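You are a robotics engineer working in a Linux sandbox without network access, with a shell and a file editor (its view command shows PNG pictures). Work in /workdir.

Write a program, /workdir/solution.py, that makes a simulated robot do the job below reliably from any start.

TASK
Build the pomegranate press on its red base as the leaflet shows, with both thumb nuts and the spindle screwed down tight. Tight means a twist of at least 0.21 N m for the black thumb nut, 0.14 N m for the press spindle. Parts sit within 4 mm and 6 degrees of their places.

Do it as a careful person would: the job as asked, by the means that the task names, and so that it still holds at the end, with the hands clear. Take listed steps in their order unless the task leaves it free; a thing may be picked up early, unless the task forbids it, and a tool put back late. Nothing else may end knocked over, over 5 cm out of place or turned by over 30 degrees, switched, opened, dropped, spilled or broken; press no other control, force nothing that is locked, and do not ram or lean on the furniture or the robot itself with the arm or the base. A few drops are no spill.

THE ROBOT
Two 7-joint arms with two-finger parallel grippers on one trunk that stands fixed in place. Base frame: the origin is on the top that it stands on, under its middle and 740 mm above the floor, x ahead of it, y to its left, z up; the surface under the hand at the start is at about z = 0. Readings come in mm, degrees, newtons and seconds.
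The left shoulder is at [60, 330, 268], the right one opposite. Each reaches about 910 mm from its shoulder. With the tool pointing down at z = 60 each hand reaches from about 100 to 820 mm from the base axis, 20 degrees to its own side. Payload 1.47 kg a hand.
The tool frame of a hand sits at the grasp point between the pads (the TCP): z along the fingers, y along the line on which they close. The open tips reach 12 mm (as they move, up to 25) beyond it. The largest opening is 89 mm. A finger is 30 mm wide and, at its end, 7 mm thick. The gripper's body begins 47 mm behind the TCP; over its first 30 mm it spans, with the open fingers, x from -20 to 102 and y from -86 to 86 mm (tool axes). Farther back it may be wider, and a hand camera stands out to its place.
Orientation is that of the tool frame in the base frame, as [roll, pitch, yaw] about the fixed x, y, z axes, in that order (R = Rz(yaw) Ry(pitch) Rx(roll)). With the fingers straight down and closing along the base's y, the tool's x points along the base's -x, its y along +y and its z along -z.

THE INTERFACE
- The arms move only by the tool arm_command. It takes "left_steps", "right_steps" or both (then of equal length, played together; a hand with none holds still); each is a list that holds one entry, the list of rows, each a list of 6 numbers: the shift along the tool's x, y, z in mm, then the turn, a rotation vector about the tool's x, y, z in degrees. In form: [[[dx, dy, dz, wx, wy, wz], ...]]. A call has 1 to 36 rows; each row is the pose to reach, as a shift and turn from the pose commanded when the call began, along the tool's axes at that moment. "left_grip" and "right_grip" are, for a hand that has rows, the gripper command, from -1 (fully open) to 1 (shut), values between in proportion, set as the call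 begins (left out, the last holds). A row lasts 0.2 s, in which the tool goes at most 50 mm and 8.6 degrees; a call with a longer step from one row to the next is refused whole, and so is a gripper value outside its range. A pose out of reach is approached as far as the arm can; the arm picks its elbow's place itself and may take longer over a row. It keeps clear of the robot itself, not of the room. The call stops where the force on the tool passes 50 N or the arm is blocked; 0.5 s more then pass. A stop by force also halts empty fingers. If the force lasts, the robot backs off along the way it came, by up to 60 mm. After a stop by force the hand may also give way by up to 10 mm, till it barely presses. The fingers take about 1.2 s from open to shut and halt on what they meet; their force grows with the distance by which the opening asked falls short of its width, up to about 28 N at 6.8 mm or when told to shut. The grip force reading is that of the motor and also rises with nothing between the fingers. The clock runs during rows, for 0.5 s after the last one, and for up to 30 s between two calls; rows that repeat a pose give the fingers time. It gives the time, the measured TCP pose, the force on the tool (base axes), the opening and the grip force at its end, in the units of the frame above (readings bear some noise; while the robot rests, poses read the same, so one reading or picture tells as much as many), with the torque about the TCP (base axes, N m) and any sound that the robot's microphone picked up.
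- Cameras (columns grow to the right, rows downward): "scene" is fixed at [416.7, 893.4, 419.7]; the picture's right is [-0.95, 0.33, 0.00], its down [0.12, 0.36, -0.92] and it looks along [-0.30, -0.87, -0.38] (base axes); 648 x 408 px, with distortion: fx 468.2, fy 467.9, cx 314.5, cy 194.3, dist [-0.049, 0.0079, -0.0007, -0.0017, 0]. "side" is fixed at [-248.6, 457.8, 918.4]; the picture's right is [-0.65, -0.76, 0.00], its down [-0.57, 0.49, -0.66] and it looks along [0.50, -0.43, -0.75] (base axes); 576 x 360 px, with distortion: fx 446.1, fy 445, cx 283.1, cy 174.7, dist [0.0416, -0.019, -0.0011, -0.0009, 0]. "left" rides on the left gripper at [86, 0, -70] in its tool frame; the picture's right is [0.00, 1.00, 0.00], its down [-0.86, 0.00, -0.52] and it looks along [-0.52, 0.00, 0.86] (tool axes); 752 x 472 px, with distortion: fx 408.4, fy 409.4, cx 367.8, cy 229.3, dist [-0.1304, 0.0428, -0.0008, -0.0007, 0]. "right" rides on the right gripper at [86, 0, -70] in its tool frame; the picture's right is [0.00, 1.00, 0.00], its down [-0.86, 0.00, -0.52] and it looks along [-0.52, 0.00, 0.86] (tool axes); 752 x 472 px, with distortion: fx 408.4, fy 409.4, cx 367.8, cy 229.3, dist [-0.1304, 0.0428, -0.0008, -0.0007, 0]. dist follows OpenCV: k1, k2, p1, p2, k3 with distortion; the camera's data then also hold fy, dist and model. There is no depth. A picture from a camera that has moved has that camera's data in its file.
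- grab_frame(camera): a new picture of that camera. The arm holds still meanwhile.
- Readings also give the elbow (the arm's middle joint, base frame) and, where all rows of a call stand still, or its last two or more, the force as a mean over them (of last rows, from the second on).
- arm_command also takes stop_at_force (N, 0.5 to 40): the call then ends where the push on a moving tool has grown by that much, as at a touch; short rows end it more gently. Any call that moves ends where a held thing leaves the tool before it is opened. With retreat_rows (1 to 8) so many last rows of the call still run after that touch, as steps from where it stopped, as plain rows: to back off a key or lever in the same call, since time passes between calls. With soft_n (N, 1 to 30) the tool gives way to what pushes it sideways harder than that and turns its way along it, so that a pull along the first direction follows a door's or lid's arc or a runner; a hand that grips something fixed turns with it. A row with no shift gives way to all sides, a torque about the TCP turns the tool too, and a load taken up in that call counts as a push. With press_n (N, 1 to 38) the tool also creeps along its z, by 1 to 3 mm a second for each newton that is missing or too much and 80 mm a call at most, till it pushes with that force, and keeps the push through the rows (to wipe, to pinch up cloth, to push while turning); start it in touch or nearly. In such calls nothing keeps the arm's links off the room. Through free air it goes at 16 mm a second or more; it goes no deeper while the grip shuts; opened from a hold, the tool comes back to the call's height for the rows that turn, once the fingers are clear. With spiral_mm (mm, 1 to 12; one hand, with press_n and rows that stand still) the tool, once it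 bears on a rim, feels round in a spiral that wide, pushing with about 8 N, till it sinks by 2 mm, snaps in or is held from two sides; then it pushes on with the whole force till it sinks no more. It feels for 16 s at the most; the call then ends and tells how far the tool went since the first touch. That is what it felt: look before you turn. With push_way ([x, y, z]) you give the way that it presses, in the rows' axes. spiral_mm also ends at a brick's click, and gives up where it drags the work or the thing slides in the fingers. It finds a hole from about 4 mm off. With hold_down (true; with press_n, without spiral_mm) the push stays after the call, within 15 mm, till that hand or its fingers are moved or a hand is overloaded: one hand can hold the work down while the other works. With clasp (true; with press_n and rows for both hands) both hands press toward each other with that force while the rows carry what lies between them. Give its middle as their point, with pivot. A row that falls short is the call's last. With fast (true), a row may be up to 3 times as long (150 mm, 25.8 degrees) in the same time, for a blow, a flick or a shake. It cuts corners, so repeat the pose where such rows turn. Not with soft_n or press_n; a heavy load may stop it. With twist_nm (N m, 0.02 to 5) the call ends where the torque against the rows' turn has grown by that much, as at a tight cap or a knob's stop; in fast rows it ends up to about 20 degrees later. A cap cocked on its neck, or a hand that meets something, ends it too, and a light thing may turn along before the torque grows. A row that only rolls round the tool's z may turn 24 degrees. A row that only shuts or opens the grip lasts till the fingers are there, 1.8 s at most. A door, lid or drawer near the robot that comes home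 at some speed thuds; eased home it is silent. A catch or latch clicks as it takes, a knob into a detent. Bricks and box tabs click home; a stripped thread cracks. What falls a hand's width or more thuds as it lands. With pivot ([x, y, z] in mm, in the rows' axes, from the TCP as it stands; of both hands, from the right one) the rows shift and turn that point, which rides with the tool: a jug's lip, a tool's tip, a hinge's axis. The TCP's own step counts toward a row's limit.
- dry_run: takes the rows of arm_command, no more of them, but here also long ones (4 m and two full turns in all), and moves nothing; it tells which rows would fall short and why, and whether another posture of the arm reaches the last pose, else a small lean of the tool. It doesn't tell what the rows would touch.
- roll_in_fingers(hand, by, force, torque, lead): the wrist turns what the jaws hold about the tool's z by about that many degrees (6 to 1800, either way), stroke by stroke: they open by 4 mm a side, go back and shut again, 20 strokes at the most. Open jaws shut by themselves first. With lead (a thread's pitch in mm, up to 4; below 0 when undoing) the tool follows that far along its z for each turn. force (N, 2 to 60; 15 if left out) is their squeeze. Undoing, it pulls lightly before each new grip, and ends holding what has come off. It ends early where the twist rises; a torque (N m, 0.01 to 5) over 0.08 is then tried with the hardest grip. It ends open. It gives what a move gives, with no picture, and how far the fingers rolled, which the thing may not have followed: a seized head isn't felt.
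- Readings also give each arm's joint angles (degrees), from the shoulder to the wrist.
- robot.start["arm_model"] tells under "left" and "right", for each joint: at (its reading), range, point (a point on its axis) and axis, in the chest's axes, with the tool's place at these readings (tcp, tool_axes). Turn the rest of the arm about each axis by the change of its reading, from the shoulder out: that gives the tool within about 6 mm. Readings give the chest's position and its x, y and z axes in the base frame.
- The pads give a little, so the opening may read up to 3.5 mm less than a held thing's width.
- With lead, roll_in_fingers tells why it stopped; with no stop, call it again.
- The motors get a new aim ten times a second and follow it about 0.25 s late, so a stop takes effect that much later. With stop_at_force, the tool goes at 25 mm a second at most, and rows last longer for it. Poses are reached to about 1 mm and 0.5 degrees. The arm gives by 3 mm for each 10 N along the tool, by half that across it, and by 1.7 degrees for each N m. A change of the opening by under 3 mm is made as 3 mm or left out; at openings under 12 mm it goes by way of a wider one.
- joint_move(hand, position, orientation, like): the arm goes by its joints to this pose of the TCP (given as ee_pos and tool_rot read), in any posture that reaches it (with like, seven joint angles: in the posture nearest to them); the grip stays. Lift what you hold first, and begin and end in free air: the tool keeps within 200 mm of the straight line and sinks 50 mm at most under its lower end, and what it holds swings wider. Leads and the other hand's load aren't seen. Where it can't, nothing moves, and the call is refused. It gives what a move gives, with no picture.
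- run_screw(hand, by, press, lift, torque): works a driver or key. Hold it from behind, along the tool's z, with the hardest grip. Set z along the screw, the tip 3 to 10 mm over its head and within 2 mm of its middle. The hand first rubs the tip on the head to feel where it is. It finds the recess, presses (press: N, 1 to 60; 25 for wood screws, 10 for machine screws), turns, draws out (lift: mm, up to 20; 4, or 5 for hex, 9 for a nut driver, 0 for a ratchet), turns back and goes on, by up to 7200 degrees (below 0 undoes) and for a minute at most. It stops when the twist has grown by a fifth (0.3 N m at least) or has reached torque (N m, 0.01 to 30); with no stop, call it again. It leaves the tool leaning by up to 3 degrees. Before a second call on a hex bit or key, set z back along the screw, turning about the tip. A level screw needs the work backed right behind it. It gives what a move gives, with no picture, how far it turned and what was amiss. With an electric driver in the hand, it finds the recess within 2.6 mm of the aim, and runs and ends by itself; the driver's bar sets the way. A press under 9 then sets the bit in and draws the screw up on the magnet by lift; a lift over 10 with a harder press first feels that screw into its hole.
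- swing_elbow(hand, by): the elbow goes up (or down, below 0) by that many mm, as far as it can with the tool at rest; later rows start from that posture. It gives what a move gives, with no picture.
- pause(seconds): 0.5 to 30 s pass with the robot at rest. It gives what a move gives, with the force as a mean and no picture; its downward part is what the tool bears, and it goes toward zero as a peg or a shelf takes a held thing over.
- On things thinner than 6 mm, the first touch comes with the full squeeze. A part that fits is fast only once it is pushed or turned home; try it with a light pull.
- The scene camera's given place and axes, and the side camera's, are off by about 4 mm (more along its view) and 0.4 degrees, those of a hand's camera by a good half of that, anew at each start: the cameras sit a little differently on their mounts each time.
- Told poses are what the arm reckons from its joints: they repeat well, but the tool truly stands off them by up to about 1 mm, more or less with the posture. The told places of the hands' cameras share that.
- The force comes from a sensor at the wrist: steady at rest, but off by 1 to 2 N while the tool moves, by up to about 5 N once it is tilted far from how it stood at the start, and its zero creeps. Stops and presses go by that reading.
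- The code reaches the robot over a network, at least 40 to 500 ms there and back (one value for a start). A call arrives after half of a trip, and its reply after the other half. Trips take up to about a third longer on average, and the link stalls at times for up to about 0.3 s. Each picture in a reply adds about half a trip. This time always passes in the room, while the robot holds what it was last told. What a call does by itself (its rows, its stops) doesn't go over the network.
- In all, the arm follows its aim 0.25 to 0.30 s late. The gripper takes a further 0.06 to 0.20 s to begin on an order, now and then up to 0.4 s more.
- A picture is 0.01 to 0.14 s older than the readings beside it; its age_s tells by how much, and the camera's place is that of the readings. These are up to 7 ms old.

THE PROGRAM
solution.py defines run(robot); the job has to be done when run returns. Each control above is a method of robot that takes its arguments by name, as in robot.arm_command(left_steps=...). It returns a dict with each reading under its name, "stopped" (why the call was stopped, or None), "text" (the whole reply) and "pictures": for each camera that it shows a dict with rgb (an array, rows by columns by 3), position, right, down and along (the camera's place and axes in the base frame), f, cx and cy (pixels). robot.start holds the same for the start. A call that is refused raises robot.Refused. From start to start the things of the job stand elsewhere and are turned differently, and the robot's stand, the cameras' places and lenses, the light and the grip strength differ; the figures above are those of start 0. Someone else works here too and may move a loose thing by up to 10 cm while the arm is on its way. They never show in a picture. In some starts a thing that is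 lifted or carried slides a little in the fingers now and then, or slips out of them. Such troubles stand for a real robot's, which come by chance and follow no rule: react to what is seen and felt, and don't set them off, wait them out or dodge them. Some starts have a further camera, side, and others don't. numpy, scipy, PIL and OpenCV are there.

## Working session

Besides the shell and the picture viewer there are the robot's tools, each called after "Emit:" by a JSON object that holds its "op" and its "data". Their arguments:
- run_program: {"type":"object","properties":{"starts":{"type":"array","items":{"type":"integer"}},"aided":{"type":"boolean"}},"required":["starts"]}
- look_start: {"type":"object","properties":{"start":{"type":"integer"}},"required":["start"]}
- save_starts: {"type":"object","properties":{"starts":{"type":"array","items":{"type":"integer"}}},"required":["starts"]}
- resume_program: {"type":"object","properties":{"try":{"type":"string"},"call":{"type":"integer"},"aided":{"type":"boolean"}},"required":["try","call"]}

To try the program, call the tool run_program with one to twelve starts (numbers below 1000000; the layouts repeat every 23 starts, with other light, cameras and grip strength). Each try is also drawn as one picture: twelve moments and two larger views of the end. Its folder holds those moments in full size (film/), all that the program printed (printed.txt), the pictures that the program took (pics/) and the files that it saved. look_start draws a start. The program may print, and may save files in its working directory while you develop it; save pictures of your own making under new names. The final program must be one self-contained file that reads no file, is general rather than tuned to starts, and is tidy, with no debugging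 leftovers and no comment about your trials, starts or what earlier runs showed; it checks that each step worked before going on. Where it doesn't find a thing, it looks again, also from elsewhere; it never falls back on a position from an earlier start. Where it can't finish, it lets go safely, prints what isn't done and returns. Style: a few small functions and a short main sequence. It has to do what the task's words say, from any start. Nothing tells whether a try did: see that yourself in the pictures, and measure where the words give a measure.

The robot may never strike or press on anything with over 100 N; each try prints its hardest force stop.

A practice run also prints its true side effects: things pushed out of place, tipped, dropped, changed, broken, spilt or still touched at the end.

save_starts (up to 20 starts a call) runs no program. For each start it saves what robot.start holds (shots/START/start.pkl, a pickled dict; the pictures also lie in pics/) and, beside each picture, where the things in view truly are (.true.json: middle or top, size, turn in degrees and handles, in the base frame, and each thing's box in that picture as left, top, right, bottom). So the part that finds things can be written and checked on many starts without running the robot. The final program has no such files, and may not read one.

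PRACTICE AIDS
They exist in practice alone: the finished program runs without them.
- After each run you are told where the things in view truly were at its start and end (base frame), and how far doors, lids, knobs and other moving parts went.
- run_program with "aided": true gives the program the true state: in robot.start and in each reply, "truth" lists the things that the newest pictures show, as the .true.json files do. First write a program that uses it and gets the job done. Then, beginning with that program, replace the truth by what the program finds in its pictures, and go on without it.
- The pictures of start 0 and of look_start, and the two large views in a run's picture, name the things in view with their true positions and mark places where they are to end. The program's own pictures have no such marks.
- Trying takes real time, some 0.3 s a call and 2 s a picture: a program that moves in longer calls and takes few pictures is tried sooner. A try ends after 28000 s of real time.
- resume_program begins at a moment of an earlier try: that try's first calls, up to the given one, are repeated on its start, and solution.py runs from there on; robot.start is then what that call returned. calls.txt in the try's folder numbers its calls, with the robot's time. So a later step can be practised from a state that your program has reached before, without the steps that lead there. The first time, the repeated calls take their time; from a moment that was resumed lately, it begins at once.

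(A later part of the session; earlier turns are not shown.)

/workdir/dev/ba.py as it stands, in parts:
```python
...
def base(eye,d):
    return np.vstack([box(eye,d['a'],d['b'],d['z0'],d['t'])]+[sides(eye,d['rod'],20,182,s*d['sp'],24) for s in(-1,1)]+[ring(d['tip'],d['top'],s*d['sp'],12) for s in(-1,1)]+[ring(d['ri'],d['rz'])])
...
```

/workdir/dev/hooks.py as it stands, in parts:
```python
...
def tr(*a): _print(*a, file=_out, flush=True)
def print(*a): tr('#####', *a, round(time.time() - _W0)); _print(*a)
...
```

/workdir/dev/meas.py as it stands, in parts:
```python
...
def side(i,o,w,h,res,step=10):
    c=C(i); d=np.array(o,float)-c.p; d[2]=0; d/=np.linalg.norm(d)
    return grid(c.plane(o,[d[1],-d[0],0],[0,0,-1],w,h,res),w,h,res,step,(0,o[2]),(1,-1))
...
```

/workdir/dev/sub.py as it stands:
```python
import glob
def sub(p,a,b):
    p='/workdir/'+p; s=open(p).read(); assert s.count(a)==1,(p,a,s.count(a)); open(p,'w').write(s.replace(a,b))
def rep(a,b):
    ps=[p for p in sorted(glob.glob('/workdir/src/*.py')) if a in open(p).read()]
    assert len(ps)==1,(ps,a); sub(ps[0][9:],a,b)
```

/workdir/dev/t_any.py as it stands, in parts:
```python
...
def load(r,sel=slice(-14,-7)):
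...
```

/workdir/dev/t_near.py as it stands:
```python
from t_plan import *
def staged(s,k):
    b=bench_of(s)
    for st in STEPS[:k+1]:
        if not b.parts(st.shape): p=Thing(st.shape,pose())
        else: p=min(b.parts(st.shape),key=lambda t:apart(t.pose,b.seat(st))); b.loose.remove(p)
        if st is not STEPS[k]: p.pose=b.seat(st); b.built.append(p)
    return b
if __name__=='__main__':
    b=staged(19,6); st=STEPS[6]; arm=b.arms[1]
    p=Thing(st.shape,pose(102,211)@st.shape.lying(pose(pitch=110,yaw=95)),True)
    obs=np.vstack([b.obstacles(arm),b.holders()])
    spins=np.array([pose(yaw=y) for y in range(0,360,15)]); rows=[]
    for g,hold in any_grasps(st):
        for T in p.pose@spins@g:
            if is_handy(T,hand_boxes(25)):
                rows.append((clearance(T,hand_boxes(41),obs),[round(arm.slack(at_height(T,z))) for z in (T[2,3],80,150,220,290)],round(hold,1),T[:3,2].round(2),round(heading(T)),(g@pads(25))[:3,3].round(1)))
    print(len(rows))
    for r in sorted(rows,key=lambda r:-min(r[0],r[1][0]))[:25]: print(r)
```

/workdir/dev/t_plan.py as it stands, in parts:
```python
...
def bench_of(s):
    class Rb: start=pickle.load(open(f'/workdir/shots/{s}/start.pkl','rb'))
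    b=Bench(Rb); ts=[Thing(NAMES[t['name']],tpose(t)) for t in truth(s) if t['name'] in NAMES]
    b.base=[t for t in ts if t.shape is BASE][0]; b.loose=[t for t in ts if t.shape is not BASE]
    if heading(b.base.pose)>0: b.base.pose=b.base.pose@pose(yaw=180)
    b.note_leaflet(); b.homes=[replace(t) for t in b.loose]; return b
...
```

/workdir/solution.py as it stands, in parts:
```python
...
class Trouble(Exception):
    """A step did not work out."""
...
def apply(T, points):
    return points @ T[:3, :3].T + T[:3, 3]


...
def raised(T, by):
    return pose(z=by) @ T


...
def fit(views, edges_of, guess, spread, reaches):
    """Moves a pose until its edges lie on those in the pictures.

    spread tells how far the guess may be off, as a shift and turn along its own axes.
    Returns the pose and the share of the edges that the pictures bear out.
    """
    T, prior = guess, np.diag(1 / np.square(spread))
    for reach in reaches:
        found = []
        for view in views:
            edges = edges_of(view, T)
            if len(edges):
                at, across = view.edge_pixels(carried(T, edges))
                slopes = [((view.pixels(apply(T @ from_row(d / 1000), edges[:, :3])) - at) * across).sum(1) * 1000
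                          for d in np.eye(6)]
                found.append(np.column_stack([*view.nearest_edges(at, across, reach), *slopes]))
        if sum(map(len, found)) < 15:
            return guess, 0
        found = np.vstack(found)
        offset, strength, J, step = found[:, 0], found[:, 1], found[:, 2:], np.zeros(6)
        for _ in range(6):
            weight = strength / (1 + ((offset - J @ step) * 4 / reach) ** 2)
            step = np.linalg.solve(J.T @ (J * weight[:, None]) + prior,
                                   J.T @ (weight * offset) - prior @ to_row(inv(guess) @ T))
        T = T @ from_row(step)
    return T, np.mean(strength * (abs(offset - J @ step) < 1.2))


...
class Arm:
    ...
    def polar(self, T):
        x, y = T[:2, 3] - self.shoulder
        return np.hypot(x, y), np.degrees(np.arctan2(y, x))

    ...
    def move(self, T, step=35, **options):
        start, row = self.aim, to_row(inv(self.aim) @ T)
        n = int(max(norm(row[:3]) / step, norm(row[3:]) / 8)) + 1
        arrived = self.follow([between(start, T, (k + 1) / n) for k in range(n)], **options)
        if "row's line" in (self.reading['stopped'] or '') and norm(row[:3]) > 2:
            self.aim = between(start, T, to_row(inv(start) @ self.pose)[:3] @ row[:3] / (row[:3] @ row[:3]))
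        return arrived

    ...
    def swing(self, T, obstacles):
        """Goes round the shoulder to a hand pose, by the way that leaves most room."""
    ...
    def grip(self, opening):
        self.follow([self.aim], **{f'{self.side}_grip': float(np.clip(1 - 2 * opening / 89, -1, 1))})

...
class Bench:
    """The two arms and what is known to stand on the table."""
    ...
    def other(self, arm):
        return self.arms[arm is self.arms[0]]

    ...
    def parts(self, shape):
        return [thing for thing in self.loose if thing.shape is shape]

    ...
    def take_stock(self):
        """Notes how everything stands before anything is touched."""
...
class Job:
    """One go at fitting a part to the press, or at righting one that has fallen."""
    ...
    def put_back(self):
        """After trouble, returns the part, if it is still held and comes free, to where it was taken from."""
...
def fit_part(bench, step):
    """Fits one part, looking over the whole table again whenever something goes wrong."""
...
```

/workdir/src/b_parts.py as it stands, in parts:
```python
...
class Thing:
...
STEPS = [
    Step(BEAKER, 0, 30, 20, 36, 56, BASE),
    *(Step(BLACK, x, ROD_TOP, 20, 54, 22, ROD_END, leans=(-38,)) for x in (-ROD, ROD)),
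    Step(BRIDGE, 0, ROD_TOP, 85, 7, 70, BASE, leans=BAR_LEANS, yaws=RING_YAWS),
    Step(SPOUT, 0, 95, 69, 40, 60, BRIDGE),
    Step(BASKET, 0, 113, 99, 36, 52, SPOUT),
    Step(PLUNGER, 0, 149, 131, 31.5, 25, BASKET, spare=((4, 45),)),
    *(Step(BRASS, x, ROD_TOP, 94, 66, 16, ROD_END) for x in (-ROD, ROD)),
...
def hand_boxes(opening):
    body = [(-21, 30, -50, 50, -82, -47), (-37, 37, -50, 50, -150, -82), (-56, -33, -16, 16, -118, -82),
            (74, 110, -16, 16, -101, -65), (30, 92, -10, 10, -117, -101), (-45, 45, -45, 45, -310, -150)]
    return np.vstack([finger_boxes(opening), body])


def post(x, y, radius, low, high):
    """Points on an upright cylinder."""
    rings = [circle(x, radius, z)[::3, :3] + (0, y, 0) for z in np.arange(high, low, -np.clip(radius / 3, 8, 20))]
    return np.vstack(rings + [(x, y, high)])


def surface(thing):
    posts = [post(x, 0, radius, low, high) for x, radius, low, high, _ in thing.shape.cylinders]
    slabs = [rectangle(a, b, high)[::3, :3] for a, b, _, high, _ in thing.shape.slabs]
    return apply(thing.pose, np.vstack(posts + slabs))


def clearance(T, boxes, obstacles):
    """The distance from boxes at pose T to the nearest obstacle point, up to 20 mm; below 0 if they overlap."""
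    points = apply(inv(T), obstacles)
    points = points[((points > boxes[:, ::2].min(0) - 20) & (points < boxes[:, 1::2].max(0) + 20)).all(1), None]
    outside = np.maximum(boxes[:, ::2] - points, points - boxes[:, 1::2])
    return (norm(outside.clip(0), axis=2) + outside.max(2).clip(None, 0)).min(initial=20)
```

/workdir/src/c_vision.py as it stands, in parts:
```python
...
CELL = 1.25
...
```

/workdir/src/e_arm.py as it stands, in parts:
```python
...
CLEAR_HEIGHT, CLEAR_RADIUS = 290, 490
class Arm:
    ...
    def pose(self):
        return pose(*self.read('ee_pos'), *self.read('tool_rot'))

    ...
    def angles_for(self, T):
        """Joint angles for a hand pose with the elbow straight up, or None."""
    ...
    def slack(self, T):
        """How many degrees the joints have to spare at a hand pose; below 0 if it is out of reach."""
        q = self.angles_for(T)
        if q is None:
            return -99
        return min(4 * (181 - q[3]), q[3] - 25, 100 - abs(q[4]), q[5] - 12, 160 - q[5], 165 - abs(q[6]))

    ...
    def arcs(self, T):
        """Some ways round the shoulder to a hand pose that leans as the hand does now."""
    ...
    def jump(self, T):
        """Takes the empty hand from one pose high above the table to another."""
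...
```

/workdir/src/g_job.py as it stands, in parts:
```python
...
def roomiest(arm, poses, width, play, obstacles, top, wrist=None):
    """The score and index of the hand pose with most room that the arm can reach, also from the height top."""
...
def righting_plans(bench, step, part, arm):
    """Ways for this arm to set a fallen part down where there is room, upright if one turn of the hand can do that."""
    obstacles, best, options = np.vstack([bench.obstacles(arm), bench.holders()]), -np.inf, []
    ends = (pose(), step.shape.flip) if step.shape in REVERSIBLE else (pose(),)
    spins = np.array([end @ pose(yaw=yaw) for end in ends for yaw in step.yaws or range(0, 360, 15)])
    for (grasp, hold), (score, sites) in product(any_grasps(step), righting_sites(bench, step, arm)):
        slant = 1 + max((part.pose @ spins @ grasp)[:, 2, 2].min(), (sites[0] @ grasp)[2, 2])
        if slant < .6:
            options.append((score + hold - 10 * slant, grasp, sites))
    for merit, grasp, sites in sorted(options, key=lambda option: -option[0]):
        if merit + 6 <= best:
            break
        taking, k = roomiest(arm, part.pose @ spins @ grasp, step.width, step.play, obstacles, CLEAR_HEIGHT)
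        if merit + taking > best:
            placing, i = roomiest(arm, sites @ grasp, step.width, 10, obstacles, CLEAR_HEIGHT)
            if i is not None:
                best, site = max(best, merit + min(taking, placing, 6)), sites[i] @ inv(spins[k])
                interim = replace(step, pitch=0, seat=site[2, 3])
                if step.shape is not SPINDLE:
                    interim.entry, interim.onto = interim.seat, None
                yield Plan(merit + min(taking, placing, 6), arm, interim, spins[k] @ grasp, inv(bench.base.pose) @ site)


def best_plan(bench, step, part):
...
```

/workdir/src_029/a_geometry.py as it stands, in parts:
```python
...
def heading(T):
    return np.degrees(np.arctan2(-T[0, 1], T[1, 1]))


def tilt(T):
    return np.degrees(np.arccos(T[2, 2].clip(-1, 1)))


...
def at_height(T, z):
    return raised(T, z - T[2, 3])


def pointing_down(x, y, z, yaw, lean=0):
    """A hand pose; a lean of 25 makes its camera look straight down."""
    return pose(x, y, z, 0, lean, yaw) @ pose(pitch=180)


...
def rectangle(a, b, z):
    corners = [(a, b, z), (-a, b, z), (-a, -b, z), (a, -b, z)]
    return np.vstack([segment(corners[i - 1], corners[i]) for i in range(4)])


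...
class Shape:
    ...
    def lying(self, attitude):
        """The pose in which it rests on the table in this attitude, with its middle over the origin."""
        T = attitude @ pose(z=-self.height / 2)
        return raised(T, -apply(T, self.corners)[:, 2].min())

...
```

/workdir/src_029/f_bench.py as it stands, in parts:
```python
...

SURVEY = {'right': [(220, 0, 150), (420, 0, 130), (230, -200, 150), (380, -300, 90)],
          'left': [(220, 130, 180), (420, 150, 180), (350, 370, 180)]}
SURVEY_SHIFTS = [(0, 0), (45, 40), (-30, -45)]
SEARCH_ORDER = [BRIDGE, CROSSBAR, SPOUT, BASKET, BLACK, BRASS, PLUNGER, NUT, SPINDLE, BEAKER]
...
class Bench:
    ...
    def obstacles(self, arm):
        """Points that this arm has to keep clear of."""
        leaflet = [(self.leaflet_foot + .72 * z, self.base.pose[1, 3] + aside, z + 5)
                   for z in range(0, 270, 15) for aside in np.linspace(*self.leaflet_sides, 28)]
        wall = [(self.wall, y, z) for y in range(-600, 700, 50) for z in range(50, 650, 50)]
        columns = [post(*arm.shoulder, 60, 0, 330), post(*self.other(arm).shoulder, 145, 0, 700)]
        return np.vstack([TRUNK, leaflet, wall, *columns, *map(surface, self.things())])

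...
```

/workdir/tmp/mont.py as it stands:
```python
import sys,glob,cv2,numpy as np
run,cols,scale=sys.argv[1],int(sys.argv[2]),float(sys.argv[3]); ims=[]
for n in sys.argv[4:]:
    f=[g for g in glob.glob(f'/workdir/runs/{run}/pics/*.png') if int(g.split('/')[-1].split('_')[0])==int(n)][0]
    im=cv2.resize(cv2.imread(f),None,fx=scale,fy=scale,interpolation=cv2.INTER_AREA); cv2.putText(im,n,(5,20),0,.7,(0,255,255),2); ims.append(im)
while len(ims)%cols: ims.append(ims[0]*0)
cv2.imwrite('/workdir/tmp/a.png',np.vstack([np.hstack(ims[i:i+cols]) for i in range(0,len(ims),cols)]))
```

```bash
cd /workdir; for s in 19 8 17 21 3 11; do echo "--- $s"; grep -E '#####|^==|fit .*examine' runs/030_start$s/trace.txt | cut -c1-215 | sed 's/grasp yaw.*goal yaw [-0-9]*//; s/moved .*\] true/true/; s/    fit examine<//'; done
```

```text
--- 19
==  plunger left 
##### DROP plunger -0.02 [104.2 171.8 221.9]
##### plunger: carrying it was stopped 244
seek plunger q=0.86 [101.6 183.8   2.2] yaw 144.0 tilt 0.2 true-> [ 0.4  0.2 -2.2] tilt 0 yaw -128.0
==  plunger left  STRAY from [101.6 183.8  19.2] tilt 0 hand 15 -> [241.3 107.6 131. ] tilt 0 hand 15 pad [ 0.   0.  31.5]
##### plunger ready 588
==  thumb nut left 
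##### DROP thumb nut 0.39 [310.2 184.3 230.4]
##### thumb nut: carrying it was stopped 642
seek thumb nut q=0.84 [365.7 165.8   2.7] yaw 180.0 tilt 0.1 true-> [ 0.3  0.2 -2.4] tilt 0 yaw -98.0
==  thumb nut left  STRAY from [365.7 165.8  11.4] tilt 0 hand 0 -> [247.2 185.3 186. ] tilt 0 hand 0 pad [ 0.  0. 14.]
##### thumb nut ready 874
==  plunger left 
##### DROP plunger 0.5 [206.9 117.1 230.5]
##### plunger: carrying it was stopped 929
seek plunger q=0.72 [ 19.1 228.3  25.4] yaw -40.7 tilt 111.1 true-> [ 0.7 -0.1 -1.3] tilt 110 yaw -134.0
==  plunger left  RIGHTING from [ 31.3 218.1  19.3] tilt 111 hand 41 -> [248.  -77.1  14.8] tilt 30 hand 40 pad [-4.   0.  27.6]
fit_part plunger q=0.82 [244.8 -78.1  -0.2] yaw 156.0 tilt 0.2 true-> [0.1 0.1 0.2] tilt 0 yaw 119.0
==  plunger left  STRAY from [244.9 -78.1  16.8] tilt 0 hand 0 -> [242.2 107.9 131. ] tilt 0 hand 0 pad [ 0.   0.  31.5]
##### plunger ready 1457
--- 8
==  plunger left 
##### DROP plunger 0.36 [176.9 108.6 229.9]
##### plunger: carrying it was stopped 271
seek plunger q=0.85 [135.3 119.9   0.1] yaw -168.0 tilt 0.2 true-> [-0.2  0.1 -0.1] tilt 0 yaw -156.0
==  plunger left  STRAY from [135.2 119.9  17.1] tilt 0 hand 0 -> [240.2  94.3 131. ] tilt 0 hand 0 pad [ 0.   0.  31.5]
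##### plunger ready 670
==  thumb nut left 
##### DROP thumb nut 0.02 [321.9 136.2 229.9]
##### thumb nut: carrying it was stopped 724
seek thumb nut q=0.79 [320.8 105.5  19. ] yaw -0.0 tilt 180.0 true-> [-0.8  0.5 -1.3] tilt 180 yaw 93.0
==  thumb nut left  RIGHTING from [320.8 105.5  10.3] tilt 180 hand 40 -> [311.4 -80.   20.1] tilt 90 hand 50 pad [ 0.   0.  -0.5]
##### thumb nut: something is in the way of the hand 964
seek thumb nut q=0.77 [320.9 105.3  19. ] yaw -0.0 tilt 180.0 true-> [-0.9  0.7 -1.3] tilt 180 yaw 93.0
==  thumb nut left  RIGHTING from [320.9 105.3  10.3] tilt 180 hand 40 -> [311.4 -80.   20.1] tilt 90 hand 50 pad [ 0.   0.  -0.5]
##### thumb nut: something is in the way of the hand 1285
seek thumb nut q=0.79 [320.7 105.5  19. ] yaw -0.0 tilt 180.0 true-> [-0.7  0.5 -1.3] tilt 180 yaw 93.0
==  thumb nut right  RIGHTING from [320.7 105.5  10.3] tilt 180 hand 0 -> [320.  -80.   22.3] tilt 180 hand 0 pad [-4.   0.   6.4]
fit_part thumb nut q=0.77 [319.5 -80.6  16.6] yaw -0.0 tilt 180.0 true-> [-0.5 -0.4  1.1] tilt 180 yaw 180.0
==  thumb nut right  RIGHTING from [319.5 -80.6   7.9] tilt 180 hand 50 -> [ 208.7 -120.    20.1] tilt 90 hand 40 pad [ 0.  0. -4.]
fit_part thumb nut q=0.81 [ 208.9 -117.7   13.2] yaw 179.9 tilt 90.2 true-> [-0.3 -0.3  1.8] tilt 90 yaw -90.0
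==  thumb nut right  RIGHTING from [ 200.3 -117.7   13.2] tilt 90 hand 30 -> [320.8 -75.7  13.4] tilt 30 hand 30 pad [-8.   0.   6.4]
##### thumb nut: something is in the way over the press 1810
seek thumb nut q=0.78 [ 250.2 -164.9   16.4] yaw -0.0 tilt 180.0 true-> [-0.2 -0.1  1.2] tilt 180 yaw -33.0
==  thumb nut right  RIGHTING from [ 250.2 -164.9    7.8] tilt 180 hand 50 -> [ 208.6 -120.    20.1] tilt 90 hand 40 pad [ 0.  0. -4.]
fit_part thumb nut q=0.77 [ 210.9 -116.3   13.1] yaw 179.7 tilt 90.0 true-> [-0.3 -0.7  1.9] tilt 90 yaw 90.0
==  thumb nut right  RIGHTING from [ 202.3 -116.3   13.1] tilt 90 hand 30 -> [164.3 -80.   13.4] tilt 30 hand 30 pad [-8.   0.   6.4]
fit_part thumb nut q=0.79 [163.3 -79.8  -1.9] yaw -0.0 tilt 0.0 true-> [-0.3 -0.2  2.3] tilt 0 yaw 168.0
==  thumb nut left  STRAY from [163.3 -79.8   6.7] tilt 0 hand 0 -> [249.4 171.8 186. ] tilt 0 hand 0 pad [ 0.  0. 14.]
##### thumb nut ready 2212
==  plunger left 
##### DROP plunger 0.44 [240.9  93.3 229.2]
##### plunger: carrying it was stopped 2261
##### plunger: it is not in sight 2324
seek plunger q=0.43 [ 569.3 -125.3   39.9] yaw -32.9 tilt 143.5 true-> [-719.3  266.    -9.2] tilt 0 yaw -139.0
seek plunger q=0.49 [204.5 187.4  52.6] yaw 179.6 tilt 75.1 true-> [-329.1  -51.5  -40. ] tilt 0 yaw -139.0
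seek plunger q=0.42 [ 530.5 -236.4   51.4] yaw -0.1 tilt 79.2 true-> [-688.2  372.4  -37.6] tilt 0 yaw -139.0
##### plunger: it is not in sight 2603
seek plunger q=0.45 [189.2 180.8  29.8] yaw -0.1 tilt 105.2 true-> [-346.6  -44.7   -8.3] tilt 0 yaw -139.0
seek plunger q=0.42 [442.8 -71.8  50.2] yaw -0.5 tilt 105.4 true-> [-600.2  207.9  -28.6] tilt 0 yaw -139.0
seek plunger q=0.46 [196.7 223.9  53.1] yaw -0.4 tilt 111.4 true-> [-353.5  -87.8  -29.9] tilt 0 yaw -139.0
##### plunger: it is not in sight 2917
##### plunger: it is not in sight 2997
##### plunger FAILED 3008
--- 17
==  plunger left 
##### DROP plunger 0.09 [149.5 111.3 229.9]
##### plunger: carrying it was stopped 267
seek plunger q=0.83 [114.4 116.3  -0.3] yaw 168.0 tilt 0.2 true-> [-0.4 -0.2  0.3] tilt 0 yaw -166.0
==  plunger left  STRAY from [114.4 116.2  16.7] tilt 0 hand 15 -> [248.4 134.3 131. ] tilt 0 hand 15 pad [ 0.   0.  31.5]
##### plunger ready 648
==  thumb nut left 
##### DROP thumb nut 0.18 [342.7 194.1 230.4]
##### thumb nut: carrying it was stopped 694
seek thumb nut q=0.86 [370.4 182.1   0.4] yaw -0.0 tilt 0.0 true-> [-0.4 -0.1 -0. ] tilt 0 yaw -117.0
==  thumb nut left  STRAY from [370.4 182.1   9. ] tilt 0 hand 0 -> [262.4 211.1 186. ] tilt 0 hand 0 pad [ 0.  0. 14.]
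##### thumb nut ready 931
==  plunger left 
##### DROP plunger 0.19 [172.8 111.6 229.6]
##### plunger: carrying it was stopped 988
seek plunger q=0.84 [146.7 112.5   0.7] yaw -180.0 tilt 0.0 true-> [-0.7 -0.5 -0.7] tilt 0 yaw -157.0
==  plunger left  STRAY from [146.7 112.5  17.7] tilt 0 hand 0 -> [248.3 134.4 131. ] tilt 0 hand 0 pad [ 0.   0.  31.5]
##### plunger ready 1300
--- 21
==  plunger left 
##### DROP plunger 0.48 [213.  141.  230.6]
##### plunger: carrying it was stopped 259
seek plunger q=0.82 [153.4 159.   35.4] yaw 0.0 tilt 180.0 true-> [ 0.6 -1.  -1.4] tilt 180 yaw -79.0
==  plunger left  RIGHTING from [153.4 159.   18.4] tilt 180 hand 50 -> [217.  -80.   27.4] tilt 90 hand 40 pad [0.  0.  3.5]
fit_part plunger q=0.69 [211.2 -82.1  22.9] yaw 177.8 tilt 110.7 true-> [-0.3 -0.1  1.1] tilt 110 yaw -86.0
==  plunger right  RIGHTING from [195.3 -81.9  16.9] tilt 111 hand 21 -> [208.  -82.9  14.8] tilt 30 hand 60 pad [-4.   0.  27.6]
fit_part plunger q=0.84 [204.9 -82.5  -1. ] yaw 167.9 tilt 0.2 true-> [0.1 0.4 1. ] tilt 0 yaw -120.0
==  plunger right  STRAY from [204.9 -82.4  16. ] tilt 0 hand 0 -> [241.4 137.6 131. ] tilt 0 hand 0 pad [ 0.   0.  31.5]
##### plunger ready 1130
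==  thumb nut left 
##### DROP thumb nut 0.54 [274.  203.9 229.4]
##### thumb nut: carrying it was stopped 1193
seek thumb nut q=0.82 [368.7 179.2  20.1] yaw -0.0 tilt 180.0 true-> [ 0.3 -0.2 -2.5] tilt 180 yaw -101.0
==  thumb nut right  RIGHTING from [368.7 179.2  11.5] tilt 180 hand 50 -> [311.9 -77.   20.1] tilt 90 hand 40 pad [ 0.   0.  -0.5]
##### thumb nut: something is in the way of the hand 1427
seek thumb nut q=0.81 [368.6 180.3  19.7] yaw 180.0 tilt 180.0 moved [-0.2 -0.1 18.9] [  0. 180.   0.] 
==  thumb nut left  RIGHTING from [368.6 180.3  11.1] tilt 180 hand 50 -> [321.5 -31.5  20.1] tilt 90 hand 40 pad [ 0.   0.  -0.5]
fit_part thumb nut q=0.81 [328.3 -33.3  13.1] yaw -101.2 tilt 90.0 true-> [ 0.4 -0.2  1.9] tilt 90 yaw -11.0
==  thumb nut left  RIGHTING from [326.6 -41.8  13.1] tilt 90 hand 30 -> [283.3 -37.2  13.4] tilt 30 hand 30 pad [-2.1  7.7  6.4]
fit_part thumb nut q=0.81 [281.  -40.2   0.2] yaw -0.0 tilt 0.0 true-> [-0.   0.2  0.1] tilt 0 yaw 25.0
==  thumb nut left  STRAY from [281.  -40.2   8.9] tilt 0 hand 0 -> [247.2 216.1 186. ] tilt 0 hand 0 pad [ 0.  0. 14.]
##### thumb nut ready 1880
==  plunger left 
##### DROP plunger -0.07 [205.5 -81.5 192.9]
##### plunger: carrying it was stopped 1920
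==  plunger left 
##### plunger ready 2014
--- 3
==  plunger left 
##### DROP plunger 0.57 [287.9 168.8 229.5]
##### plunger: carrying it was stopped 261
seek plunger q=0.63 [222.8 173.1  33.5] yaw 0.0 tilt 180.0 true-> [ 1.2 -0.1  0.5] tilt 180 yaw -8.0
==  plunger left  RIGHTING from [222.8 173.1  16.5] tilt 180 hand 40 -> [296.  -34.2  27.4] tilt 90 hand 50 pad [0.  0.  3.5]
fit_part plunger q=0.67 [282.7 -37.3  23.4] yaw -159.9 tilt 109.8 true-> [-0.8 -0.   0.4] tilt 110 yaw -36.0
==  plunger right  RIGHTING from [267.8 -43.   17.6] tilt 110 hand 30 -> [288.  -37.1  14.8] tilt 30 hand 50 pad [-4.   0.  22.9]
##### plunger: something is in the way of the hand 824
seek plunger q=0.81 [363.3 -38.7  -0.8] yaw 0.0 tilt 0.4 true-> [-0.2 -0.2  0.8] tilt 0 yaw 135.0
==  plunger right  STRAY from [363.2 -38.8  16.2] tilt 0 hand 0 -> [307.2 171.1 131. ] tilt 0 hand 0 pad [ 0.   0.  31.5]
##### plunger ready 1151
==  thumb nut right 
##### DROP thumb nut -0.17 [415.7 220.2 143.5]
##### thumb nut: carrying it was stopped 1195
seek thumb nut q=0.80 [409.8 207.    0.1] yaw 180.0 tilt 0.0 true-> [0.2 0.  0.2] tilt 0 yaw 172.0
==  thumb nut right  STRAY from [409.8 207.    8.8] tilt 0 hand 0 -> [322.2 247.8 186. ] tilt 0 hand 0 pad [ 0.  0. 14.]
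##### thumb nut ready 1434
==  plunger right 
##### DROP plunger 0.29 [344.9  75.5 229.4]
##### plunger: carrying it was stopped 1479
seek plunger q=0.82 [342.3  -4.1   0.3] yaw 180.0 tilt 0.2 true-> [-0.3  0.  -0.3] tilt 0 yaw 137.0
==  plunger right  STRAY from [342.3  -4.   17.3] tilt 0 hand 0 -> [307.5 171.1 131. ] tilt 0 hand 0 pad [ 0.   0.  31.5]
##### plunger ready 1681
--- 11
==  plunger left 
##### DROP plunger 0.01 [174.2 119.9 230. ]
##### plunger: carrying it was stopped 260
seek plunger q=0.58 [174.5 125.6  23.6] yaw 1.6 tilt 104.8 true-> [ 0.1  0.  -0.2] tilt 105 yaw -33.0
==  plunger left  RIGHTING from [190.9 126.   19.2] tilt 105 hand 56 -> [361.5 -48.4  14.8] tilt 30 hand 20 pad [-11.6  -3.1  -1.4]
fit_part plunger q=0.78 [360.5 -54.5  -1.7] yaw -12.0 tilt 0.2 true-> [0.4 0.5 1.7] tilt 0 yaw -79.0
==  plunger left  STRAY from [360.6 -54.5  15.3] tilt 0 hand 0 -> [267.4 111.1 131. ] tilt 0 hand 0 pad [ 0.   0.  31.5]
##### plunger ready 870
==  thumb nut left 
##### DROP thumb nut 0.26 [331.6 202.2 230.1]
##### thumb nut: carrying it was stopped 925
seek thumb nut q=0.84 [342.2 223.6   0.8] yaw -0.0 tilt 0.3 true-> [ 0.7  0.4 -0.4] tilt 0 yaw -93.0
==  thumb nut left  STRAY from [342.3 223.6   9.4] tilt 0 hand 0 -> [265.4 190.2 186. ] tilt 0 hand 0 pad [ 0.  0. 14.]
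##### thumb nut ready 1235
==  plunger left 
##### DROP plunger -0.13 [360.2 -54.1 163. ]
##### plunger: carrying it was stopped 1273
seek plunger q=0.81 [356.7 -39.9   0.4] yaw -24.0 tilt 0.4 true-> [ 0.2 -0.1 -0.4] tilt 0 yaw -97.0
==  plunger right  STRAY from [356.8 -39.9  17.4] tilt 0 hand 0 -> [267.1 112.  131. ] tilt 0 hand 0 pad [ 0.   0.  31.5]
##### plunger ready 1504
```

```bash
cd /workdir && for s in 8 21 3; do echo "--- $s"; grep -B7 -E '##### .*(in the way)' runs/030_start$s/trace.txt | grep -v '^  look' | cut -c1-260 | sed 's/ M \[[^]]*\]//'; done; cd dev; cat > t_rear.py <<'EOF'
from t_plan import *
b=bench_of(8)
for arm,s in zip(b.arms,(-1,1)):
    for x,y,yaw in ((-50,200,0),(-70,180,0),(-90,170,s*20),(-90,170,-s*20),(-100,160,s*40)):
        Ts=[pointing_down(x+dx,s*y+dy,300,yaw,25) for dx,dy in SURVEY_SHIFTS]
        print(arm.side,x,y,yaw,[round(arm.slack(T)) for T in Ts],[round(clearance(T,hand_boxes(89),b.obstacles(arm))) for T in Ts],arm.angles_for(Ts[0]).round())
EOF
python3 t_rear.py
```

```text
--- 8
  take<run t=455.0 l [320.6  96.4  85.5] 89.9 w 46.0 F [0.4, 0.2, 0.4] [57, 16, -1, 124, -22, 75, -22] 
    fit take<run thumb nut q=0.71 [320.2 105.3  18.5] yaw -0.0 tilt 180.0 moved [-0.6 -0.3 -0.5] [ 0.  0. -0.] true-> [-0.2  0.7 -0.9] tilt 180 yaw 93.0
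  take<run t=458.2 l [320.4  95.7  57.8] 90.0 w 46.0 F [0.3, 0.3, 0.3] [56, 20, -1, 124, -22, 72, -21] 
    fit take<run thumb nut q=0.60 [320.  105.   18.4] yaw -0.0 tilt 180.0 moved [-0.3 -0.3 -0.1] [ 0. -0. -0.] true-> [ 0.   1.  -0.8] tilt 180 yaw 93.0
  take<run t=461.2 l [320.8  95.3  47.3] 90.0 w 46.4 F [0.0, 0.4, 1.8] [56, 21, -1, 124, -22, 70, -20] stopped in row 1 (left hand): the force on the tool changed by as much as was asked; the commanded pose now lies on the row's line, as 
##### thumb nut: something is in the way of the hand 964
--
  take<run t=595.4 l [322.9 114.6  85.2] -104.8 w 46.0 F [0.3, 0.0, -0.1] [17, -7, 3, 156, 63, 47, 44] 
    fit take<run thumb nut q=0.67 [320.5 106.5  18.5] yaw -0.0 tilt 180.0 moved [-0.3  1.2 -0.4] [-0. -0. -0.] true-> [-0.5 -0.5 -0.9] tilt 180 yaw 93.0
  take<run t=598.6 l [323.  115.3  58.3] -104.9 w 46.0 F [0.3, -0.1, 0.0] [17, -1, 4, 156, 68, 44, 38] 
    fit take<run thumb nut q=0.62 [320.5 106.3  18.3] yaw -0.0 tilt 180.0 moved [-0.  -0.2 -0.2] [-0. -0. -0.] true-> [-0.5 -0.3 -0.7] tilt 180 yaw 93.0
  take<run t=601.6 l [323.9 115.5  47.5] -104.9 w 46.4 F [0.2, 0.5, 1.0] [17, 2, 4, 155, 69, 43, 35] stopped in row 1 (left hand): the force on the tool changed by as much as was asked; the commanded pose now lies on the row's line, as far
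##### thumb nut: something is in the way of the hand 1285
--
    fit measure<lift thumb nut q=0.63 [ 209.7 -117.8  272. ] yaw 180.0 tilt 90.2 moved [ 0.9 -0.2  3.4] [ 0. -0.  0.] true-> [-1.  -0.2 -3. ] tilt 90 yaw -90.0
  swing<carry t=971.9 r [ 195.5 -117.5  290.1] -179.7 w 29.2 F [-0.6, -0.1, -0.5] [85, -49, -19, 144, -14, 84, 74] 
  swing<carry t=974.9 r [323.2 -64.  289.5] -99.8 w 29.2 F [-0.6, -0.4, -0.9] [110, -36, -50, 126, -28, 81, -9] 
  swing<carry t=976.4 r [323.2 -64.  290. ] -100.0 w 29.2 F [-0.6, -0.3, -0.4] [123, 5, -71, 104, -10, 100, -29] 
    fit measure<carry thumb nut q=0.65 [321.9 -71.6 268.3] yaw -99.9 tilt 30.1 moved [-0.1 -0.2 -0.1] [-0.1 -0.  -0. ] true-> [-1.1 -2.2 -0.8] tilt 30 yaw 1.0
  align<run t=981.1 r [322.3 -65.4 234.4] -100.0 w 0.0 F [-0.7, -0.4, -0.1] [122, 9, -72, 112, -7, 91, -30] stopped in row 2 (right hand): the held thing left the tool; the commanded pose is now the measured one heard: thud
##### thumb nut: something is in the way over the press 1810
--- 21
  take<run t=697.1 r [357.9 175.7  85.4] -164.8 w 46.0 F [-0.4, 0.2, 0.1] [70, 25, -1, 118, -88, 38, 129] 
    fit take<run thumb nut q=0.75 [369.1 178.7  19.3] yaw 0.0 tilt 180.0 moved [ 0.4 -0.5 -0.9] [ 0.  0. -0.] true-> [-0.1  0.3 -1.6] tilt 180 yaw -101.0
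  take<run t=700.5 r [358.2 175.9  56.8] -164.9 w 46.0 F [-0.5, 0.3, -0.3] [70, 29, -1, 117, -92, 38, 134] 
    fit take<run thumb nut q=0.76 [369.1 178.5  18.8] yaw -0.1 tilt 180.0 moved [-0.  -0.2 -0.4] [-0.   0.   0.1] true-> [-0.1  0.5 -1.2] tilt 180 yaw -101.0
  take<run t=704.0 r [355.1 184.7  37.6] -164.8 w 46.0 F [-0.5, 0.2, -0.2] [70, 33, -1, 115, -94, 38, 138] stopped in row 1 (right hand): the arm was blocked; the commanded pose is now the measured one
##### thumb nut: something is in the way of the hand 1427
--- 3
  take<run t=345.0 r [254.  -46.9 110. ] -159.8 w 40.3 F [-0.1, -0.3, 0.4] [51, -22, 10, 166, -52, 22, 87] 
    fit take<run plunger q=0.68 [282.3 -37.1  23.2] yaw -159.5 tilt 109.8 moved [-0.4  0.2 -0.1] [-0.4  0.  -0.1] true-> [-0.4 -0.1  0.5] tilt 110 yaw -36.0
  take<run t=349.0 r [254.  -47.6  60.3] -159.9 w 40.3 F [-0.1, -0.5, 0.3] [41, -9, 17, 162, -80, 17, 113] 
    fit take<run plunger q=0.68 [281.9 -37.2  23. ] yaw -159.6 tilt 109.8 moved [-0.4 -0.1 -0.2] [ 0. -0.  0.] true-> [-0.  -0.   0.7] tilt 110 yaw -36.0
  take<run t=352.2 r [254.3 -46.8  40.3] -159.5 w 44.0 F [-0.1, -0.5, 0.4] [40, -3, 17, 160, -92, 18, 125] stopped in row 1 (right hand): the force on the tool changed by as much as was asked; the commanded pose now lies on the row's line,
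##### plunger: something is in the way of the hand 824
right -50 200 0 [62, 62, 64] [20, 20, 20] [ 91. -76.   0. 157.  25.  98. -86.]
right -70 180 0 [70, 69, 72] [20, 20, 20] [100. -71.   0. 156.  25.  90. -79.]
right -90 170 -20 [66, 69, 64] [20, 20, 20] [115. -76.   0. 160.  18.  78. -46.]
right -90 170 20 [69, 55, 73] [20, 16, 20] [105. -58.   0. 151.  25.  89. -96.]
right -100 160 -40 [58, 60, 60] [20, 20, 20] [129. -77.   0. 162.   5.  70. -12.]
left -50 200 0 [62, 41, 72] [20, -11, 20] [ 91. -76.   0. 157.  25.  98. -86.]
left -70 180 0 [70, 51, 66] [20, 7, 20] [100. -71.   0. 156.  25.  90. -79.]
left -90 170 20 [66, 62, 55] [20, 20, 20] [115. -76.   0. 160.  18.  78. -46.]
left -90 170 -20 [69, 57, 69] [20, 9, 5] [105. -58.   0. 151.  25.  89. -96.]
left -100 160 40 [58, 71, 47] [20, 20, 20] [129. -77.   0. 162.   5.  70. -12.]
```

View /workdir/start0/pics/000_scene.png

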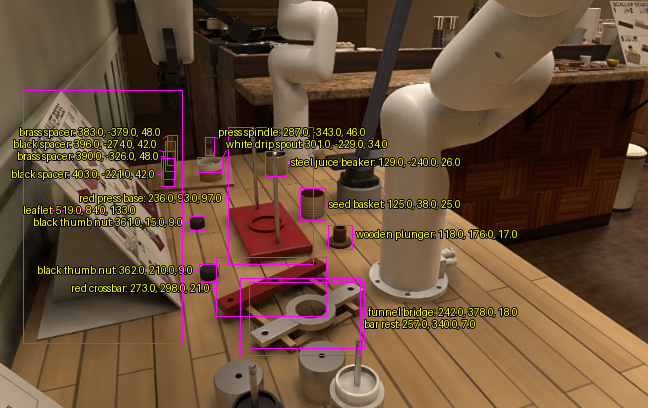

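```bash
cd /workdir && python3 - <<'EOF'
import json,numpy as np
j=json.load(open('start0/pics/000_scene.json'))
def ray(u,v): return np.array(j['along'])+np.array(j['right'])*(u-j['cx'])/j['f']+np.array(j['down'])*(v-j['cy'])/j['f']
p=np.array(j['position'])
for u,v in ((357,165),(374,165),(372,90),(390,90),(391,2),(412,2)):
    r=ray(u,v); print((p+r*(-p[1]/r[1])).round())
for u,v in ((480,240),(647,375),(440,205)):
    r=ray(u,v); print('edge',(p+r*(-p[2]/r[2])).round())
EOF
cat > tmp/ed10.py <<'EOF'
from sub import rep
rep("""BASKET, spare=((4, 45),)),""","""BASKET, play=26, spare=((4, 45),)),""")
rep("""    slabs = [rectangle(a, b, high)[::3, :3] for a, b, _, high, _ in thing.shape.slabs]
""","""    slabs = [rectangle(a - inset, b - inset, high)[::3, :3] for a, b, _, high, _ in thing.shape.slabs
             for inset in range(0, int(b / 2), 7)]
""")
rep("""        taking, k = roomiest(arm, part.pose @ spins @ grasp, step.width, step.play, obstacles, CLEAR_HEIGHT)
""","""        taking, k = roomiest(arm, part.pose @ spins @ grasp, step.width, step.play, obstacles, CLEAR_HEIGHT)
        taking = min(taking, 3 * taking)
""")
rep("""SURVEY = {'right': [(220, 0, 150), (420, 0, 130), (230, -200, 150), (380, -300, 90)],
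          'left': [(220, 130, 180), (420, 150, 180), (350, 370, 180)]}""",
"""SURVEY = {'right': [(220, 0, 150), (420, 0, 130), (230, -200, 150), (380, -300, 90)],
          'left': [(220, 130, 180), (420, 150, 180), (350, 370, 180)]}
BEHIND = {'right': (-90, -180, -20), 'left': (-90, 180, 20)}""")
EOF
PYTHONPATH=dev python3 tmp/ed10.py; python3 tmp/mont.py 029_start100 4 .5 $(ls runs/029_start100/pics/*.png | sed 's/.*\///; s/_.*//' | sort -n | uniq | sed -n 2,8p)
```

```text
[11.  0. 83.]
[-31.   0.  78.]
[-17.   0. 245.]
[-59.   0. 243.]
[-50.   0. 415.]
[-96.   0. 415.]
edge [-134.  254.    0.]
edge [-107.  609.    0.]
edge [-154.   88.   -0.]
```

View /workdir/tmp/a.png

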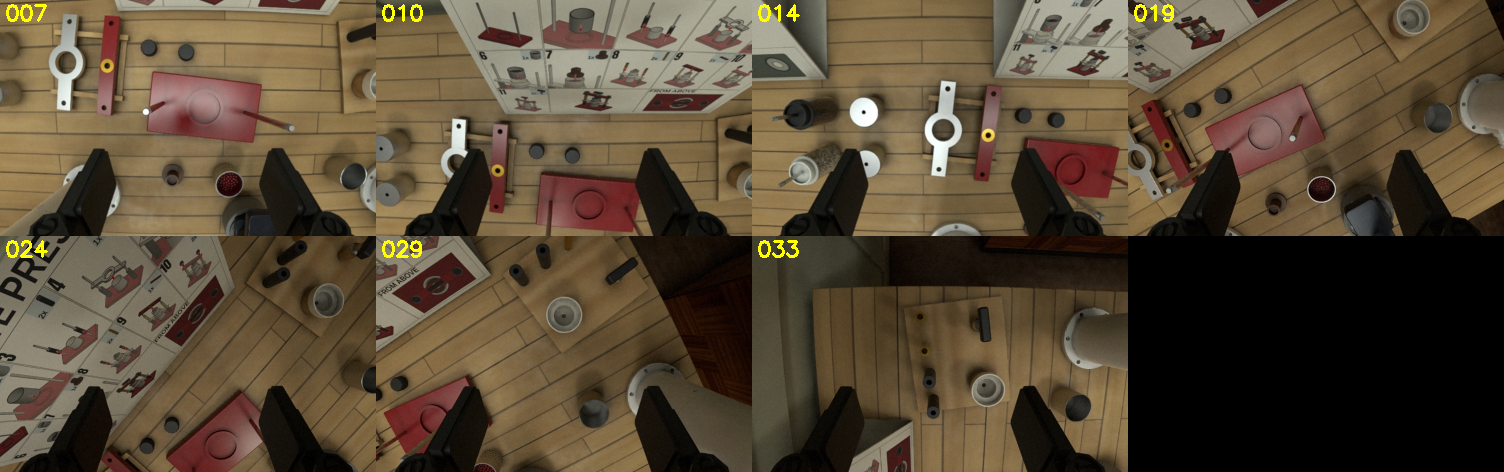

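```bash
cd /workdir && cat > tmp/ed11.py <<'EOF'
from sub import rep
rep("""BEHIND = {'right': (-90, -180, -20), 'left': (-90, 180, 20)}""","""BEHIND = {'right': (-20, -160, -10), 'left': (-20, 160, 10)}""")
rep("""TRUNK = np.vstack([post(0, 0, 58, 0, 80), post(35, 0, 42, 0, 115), post(0, 0, 30, 0, 500)])""",
"""TRUNK = np.vstack([post(0, 0, 58, 0, 80), post(35, 0, 42, 0, 115), post(0, 0, 30, 0, 500),
                   *(post(-.19 * z, 0, 30, z, z + 60) for z in range(120, 660, 60))])""")
rep("""            for x, y, yaw in SURVEY[arm.side]:
                arm.jump(pointing_down(x + dx, y + dy, 300, yaw, 25))
""","""            first, *others = [(x + dx, y + dy, yaw) for x, y, yaw in SURVEY[arm.side]]
            for x, y, yaw in first, BEHIND[arm.side], *others:
                arm.jump(pointing_down(x, y, 300, yaw, 25))
""")
rep("np.arange(-80, 620, CELL)","np.arange(-160, 620, CELL)")
rep("np.mgrid[30:560:5, -420:560:5]","np.mgrid[-150:560:5, -420:560:5]")
rep("""        for stops in ([], [(*middle, 0)], [(*middle, end[3])], [(380, *start[1:]), (380, *end[1:])]):
""","""        radii = (380, 190) if min(self.aim[0, 3], T[0, 3]) < 0 else (380,)      # the trunk may be in the way
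        for stops in [], [(*middle, 0)], [(*middle, end[3])], *([(r, *start[1:]), (r, *end[1:])] for r in radii):
""")
EOF
PYTHONPATH=dev python3 tmp/ed11.py; cd dev; cat > t_rear.py <<'EOF'
from t_near import *
b=bench_of(8)
for arm in b.arms:
    x,y,yaw=BEHIND[arm.side]; T=pointing_down(x,y,300,yaw,25)
    print(arm.side,round(arm.slack(T)),round(clearance(T,hand_boxes(89),b.obstacles(arm))),arm.angles_for(T).round())
rng=np.random.default_rng(0)
for k,tip,x,y in ((6,0,-120,136),(6,110,-60,150),(0,90,-40,-150),(0,90,-100,-80),(0,90,0,-220),(1,90,-90,-250),(10,0,-110,30),(0,90,-100,-330)):
    b=staged(8,k); st=STEPS[k]; p=Thing(st.shape,pose(x,y)@st.shape.lying(pose(pitch=tip,yaw=rng.uniform(0,360))),True); t0=time.time()
    out=f'{st.shape.name} {tip} {x},{y}'
    try:
        P=best_plan(b,st,p); W=b.base.pose@P.site; T=p.pose@P.grasp; a=P.arm; a.aim=at_height(T,290); obs=b.obstacles(a)
        a.reading=dict(a.reading); a.reading[a.side+'_joint angles']=a.angles_for(a.aim)
        if P.step is not st: a.aim=pointing_down(*a.aim[:3,3],heading(a.aim))
        out+=f" | {a.side[0]} s{P.score:.0f} {180-tilt(T):.0f}->{180-tilt(W@P.grasp):.0f} t{tilt(W):.0f} ways "+str([(round(min(a.slack(Q) for Q in w)),round(min(clearance(Q,hand_boxes(P.step.width),obs) for Q in w))) for w in a.arcs(at_height(W@P.grasp,290))])
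    except Trouble: out+=' NONE'
    print(out,f'{time.time()-t0:.0f}s',flush=True)
EOF
python3 t_rear.py
```

```text
right 66 20 [ 81. -70.   0. 155.  25.  94. -87.]
left 66 20 [ 81. -70.   0. 155.  25.  94. -87.]
plunger 0 -120,136 | l s12 0->0 t0 ways [(65, -23), (65, -22), (65, -23), (61, -42), (65, 20)] 2s
plunger 110 -60,150 | l s-3 25->60 t30 ways [(39, -42), (35, -41), (41, -43), (35, -44), (35, 20)] 13s
juice beaker 90 -40,-150 | r s2 42->50 t0 ways [(67, 11), (62, 16), (70, 12), (61, -43), (62, 20)] 5s
juice beaker 90 -100,-80 | l s-4 33->60 t0 ways [(35, -12), (35, -10), (35, -12), (35, -43), (35, -43)] 25s
juice beaker 90 0,-220 | r s-15 25->20 t90 ways [(62, 19), (63, 20), (61, 20), (61, -42), (63, 20)] 7s
black spacer 90 -90,-250 | r s2 40->50 t180 ways [(70, -9), (70, -15), (69, 7), (61, -42), (70, 10)] 4s
thumb nut 0 -110,30 | l s10 6->6 t0 ways [(38, -45), (38, -44), (37, -45), (37, -44), (38, -15)] 2s
juice beaker 90 -100,-330 | r s12 61->30 t0 ways [(-27, 20), (-99, 20), (-99, -1), (-21, 20), (-14, -16)] 2s
```

```bash
cd /workdir && cat > tmp/ed12.py <<'EOF'
from sub import rep
rep("""    def use(self, arm):
""","""    def arms_for(self, T):
        \"\"\"The arms that can work at a place without reaching up to the other's column or round the trunk.\"\"\"
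        return [arm for arm in self.arms if self.other(arm).polar(T)[0] > (270 if T[0, 3] > 0 else arm.polar(T)[0])]

    def use(self, arm):
""")
rep("""if self.other(arm).polar(place)[0] > 270]""","""if arm in self.arms_for(place)]""")
rep("""    arms = [arm for arm in bench.arms if bench.other(arm).polar(part.pose)[0] > 270]
""","""    arms = bench.arms_for(part.pose)
""")
EOF
PYTHONPATH=dev python3 tmp/ed12.py; cat > dev/x_rear.py <<'EOF'

class Skip(Exception): pass
_align, _lift = Job.align, Job.lift
PENDING = []; RNG = [None]
def align(self):
    if not self.righting: raise Skip(self)
    _align(self)
def lift(self):
    _lift(self)
    if self.step in PENDING:
        PENDING.clear(); arm, r = self.arm, RNG[0]; s = np.sign(arm.shoulder[1])
        x, y = r.uniform(-80, -30), s * r.uniform(120, 190)
        T = max((pointing_down(x, y, 290, yaw, 35) for yaw in range(0, 360, 20)), key=lambda T: min(arm.slack(T), arm.slack(at_height(T, 80)), clearance(at_height(T, 80), hand_boxes(89), self.bench.obstacles(arm)), clearance(T, hand_boxes(89), self.bench.obstacles(arm))) + r.uniform(0, 1))
        arm.swing(T, self.bench.obstacles(arm))
        arm.move(raised(arm.aim, 12 - apply(arm.aim @ self.held, self.step.shape.corners)[:, 2].min()))
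        arm.grip(89); tr('#####', 'DROP', self.step.shape.name, (arm.pose @ self.held)[:3, 3]); arm.move(at_height(arm.aim, 290)); arm.grip(0)
        raise Trouble('carrying it was stopped')
Job.align, Job.lift = align, lift
def _run(robot):
    RNG[0] = np.random.default_rng(int(robot.start['pictures']['left']['rgb'].astype(np.int64).sum()))
    bench = Bench(robot); bench.take_stock()
    for i in ((0, 6) if int(bench.base.pose[1, 3]) % 2 else (1, 10)):
        step = STEPS[i]; PENDING.append(step)
        try:
            fit_part(bench, step); print(step.shape.name, 'FAILED'); PENDING.clear()
            bench.todo = [s for s in bench.todo if s.shape is not step.shape]
        except Skip as s:
            job = s.args[0]; print(step.shape.name, 'ready'); job.put_back(); job.arm.mishaps.pop(); job.part.stray = False; bench.loose.append(job.part)
            bench.homes = [h for h in bench.homes if h.shape is not step.shape] + [replace(t) for t in bench.parts(step.shape)]
EOF
cat src/*.py dev/hooks.py dev/x_rear.py > solution.py; python3 -m py_compile solution.py
```

```text
(no output)
```

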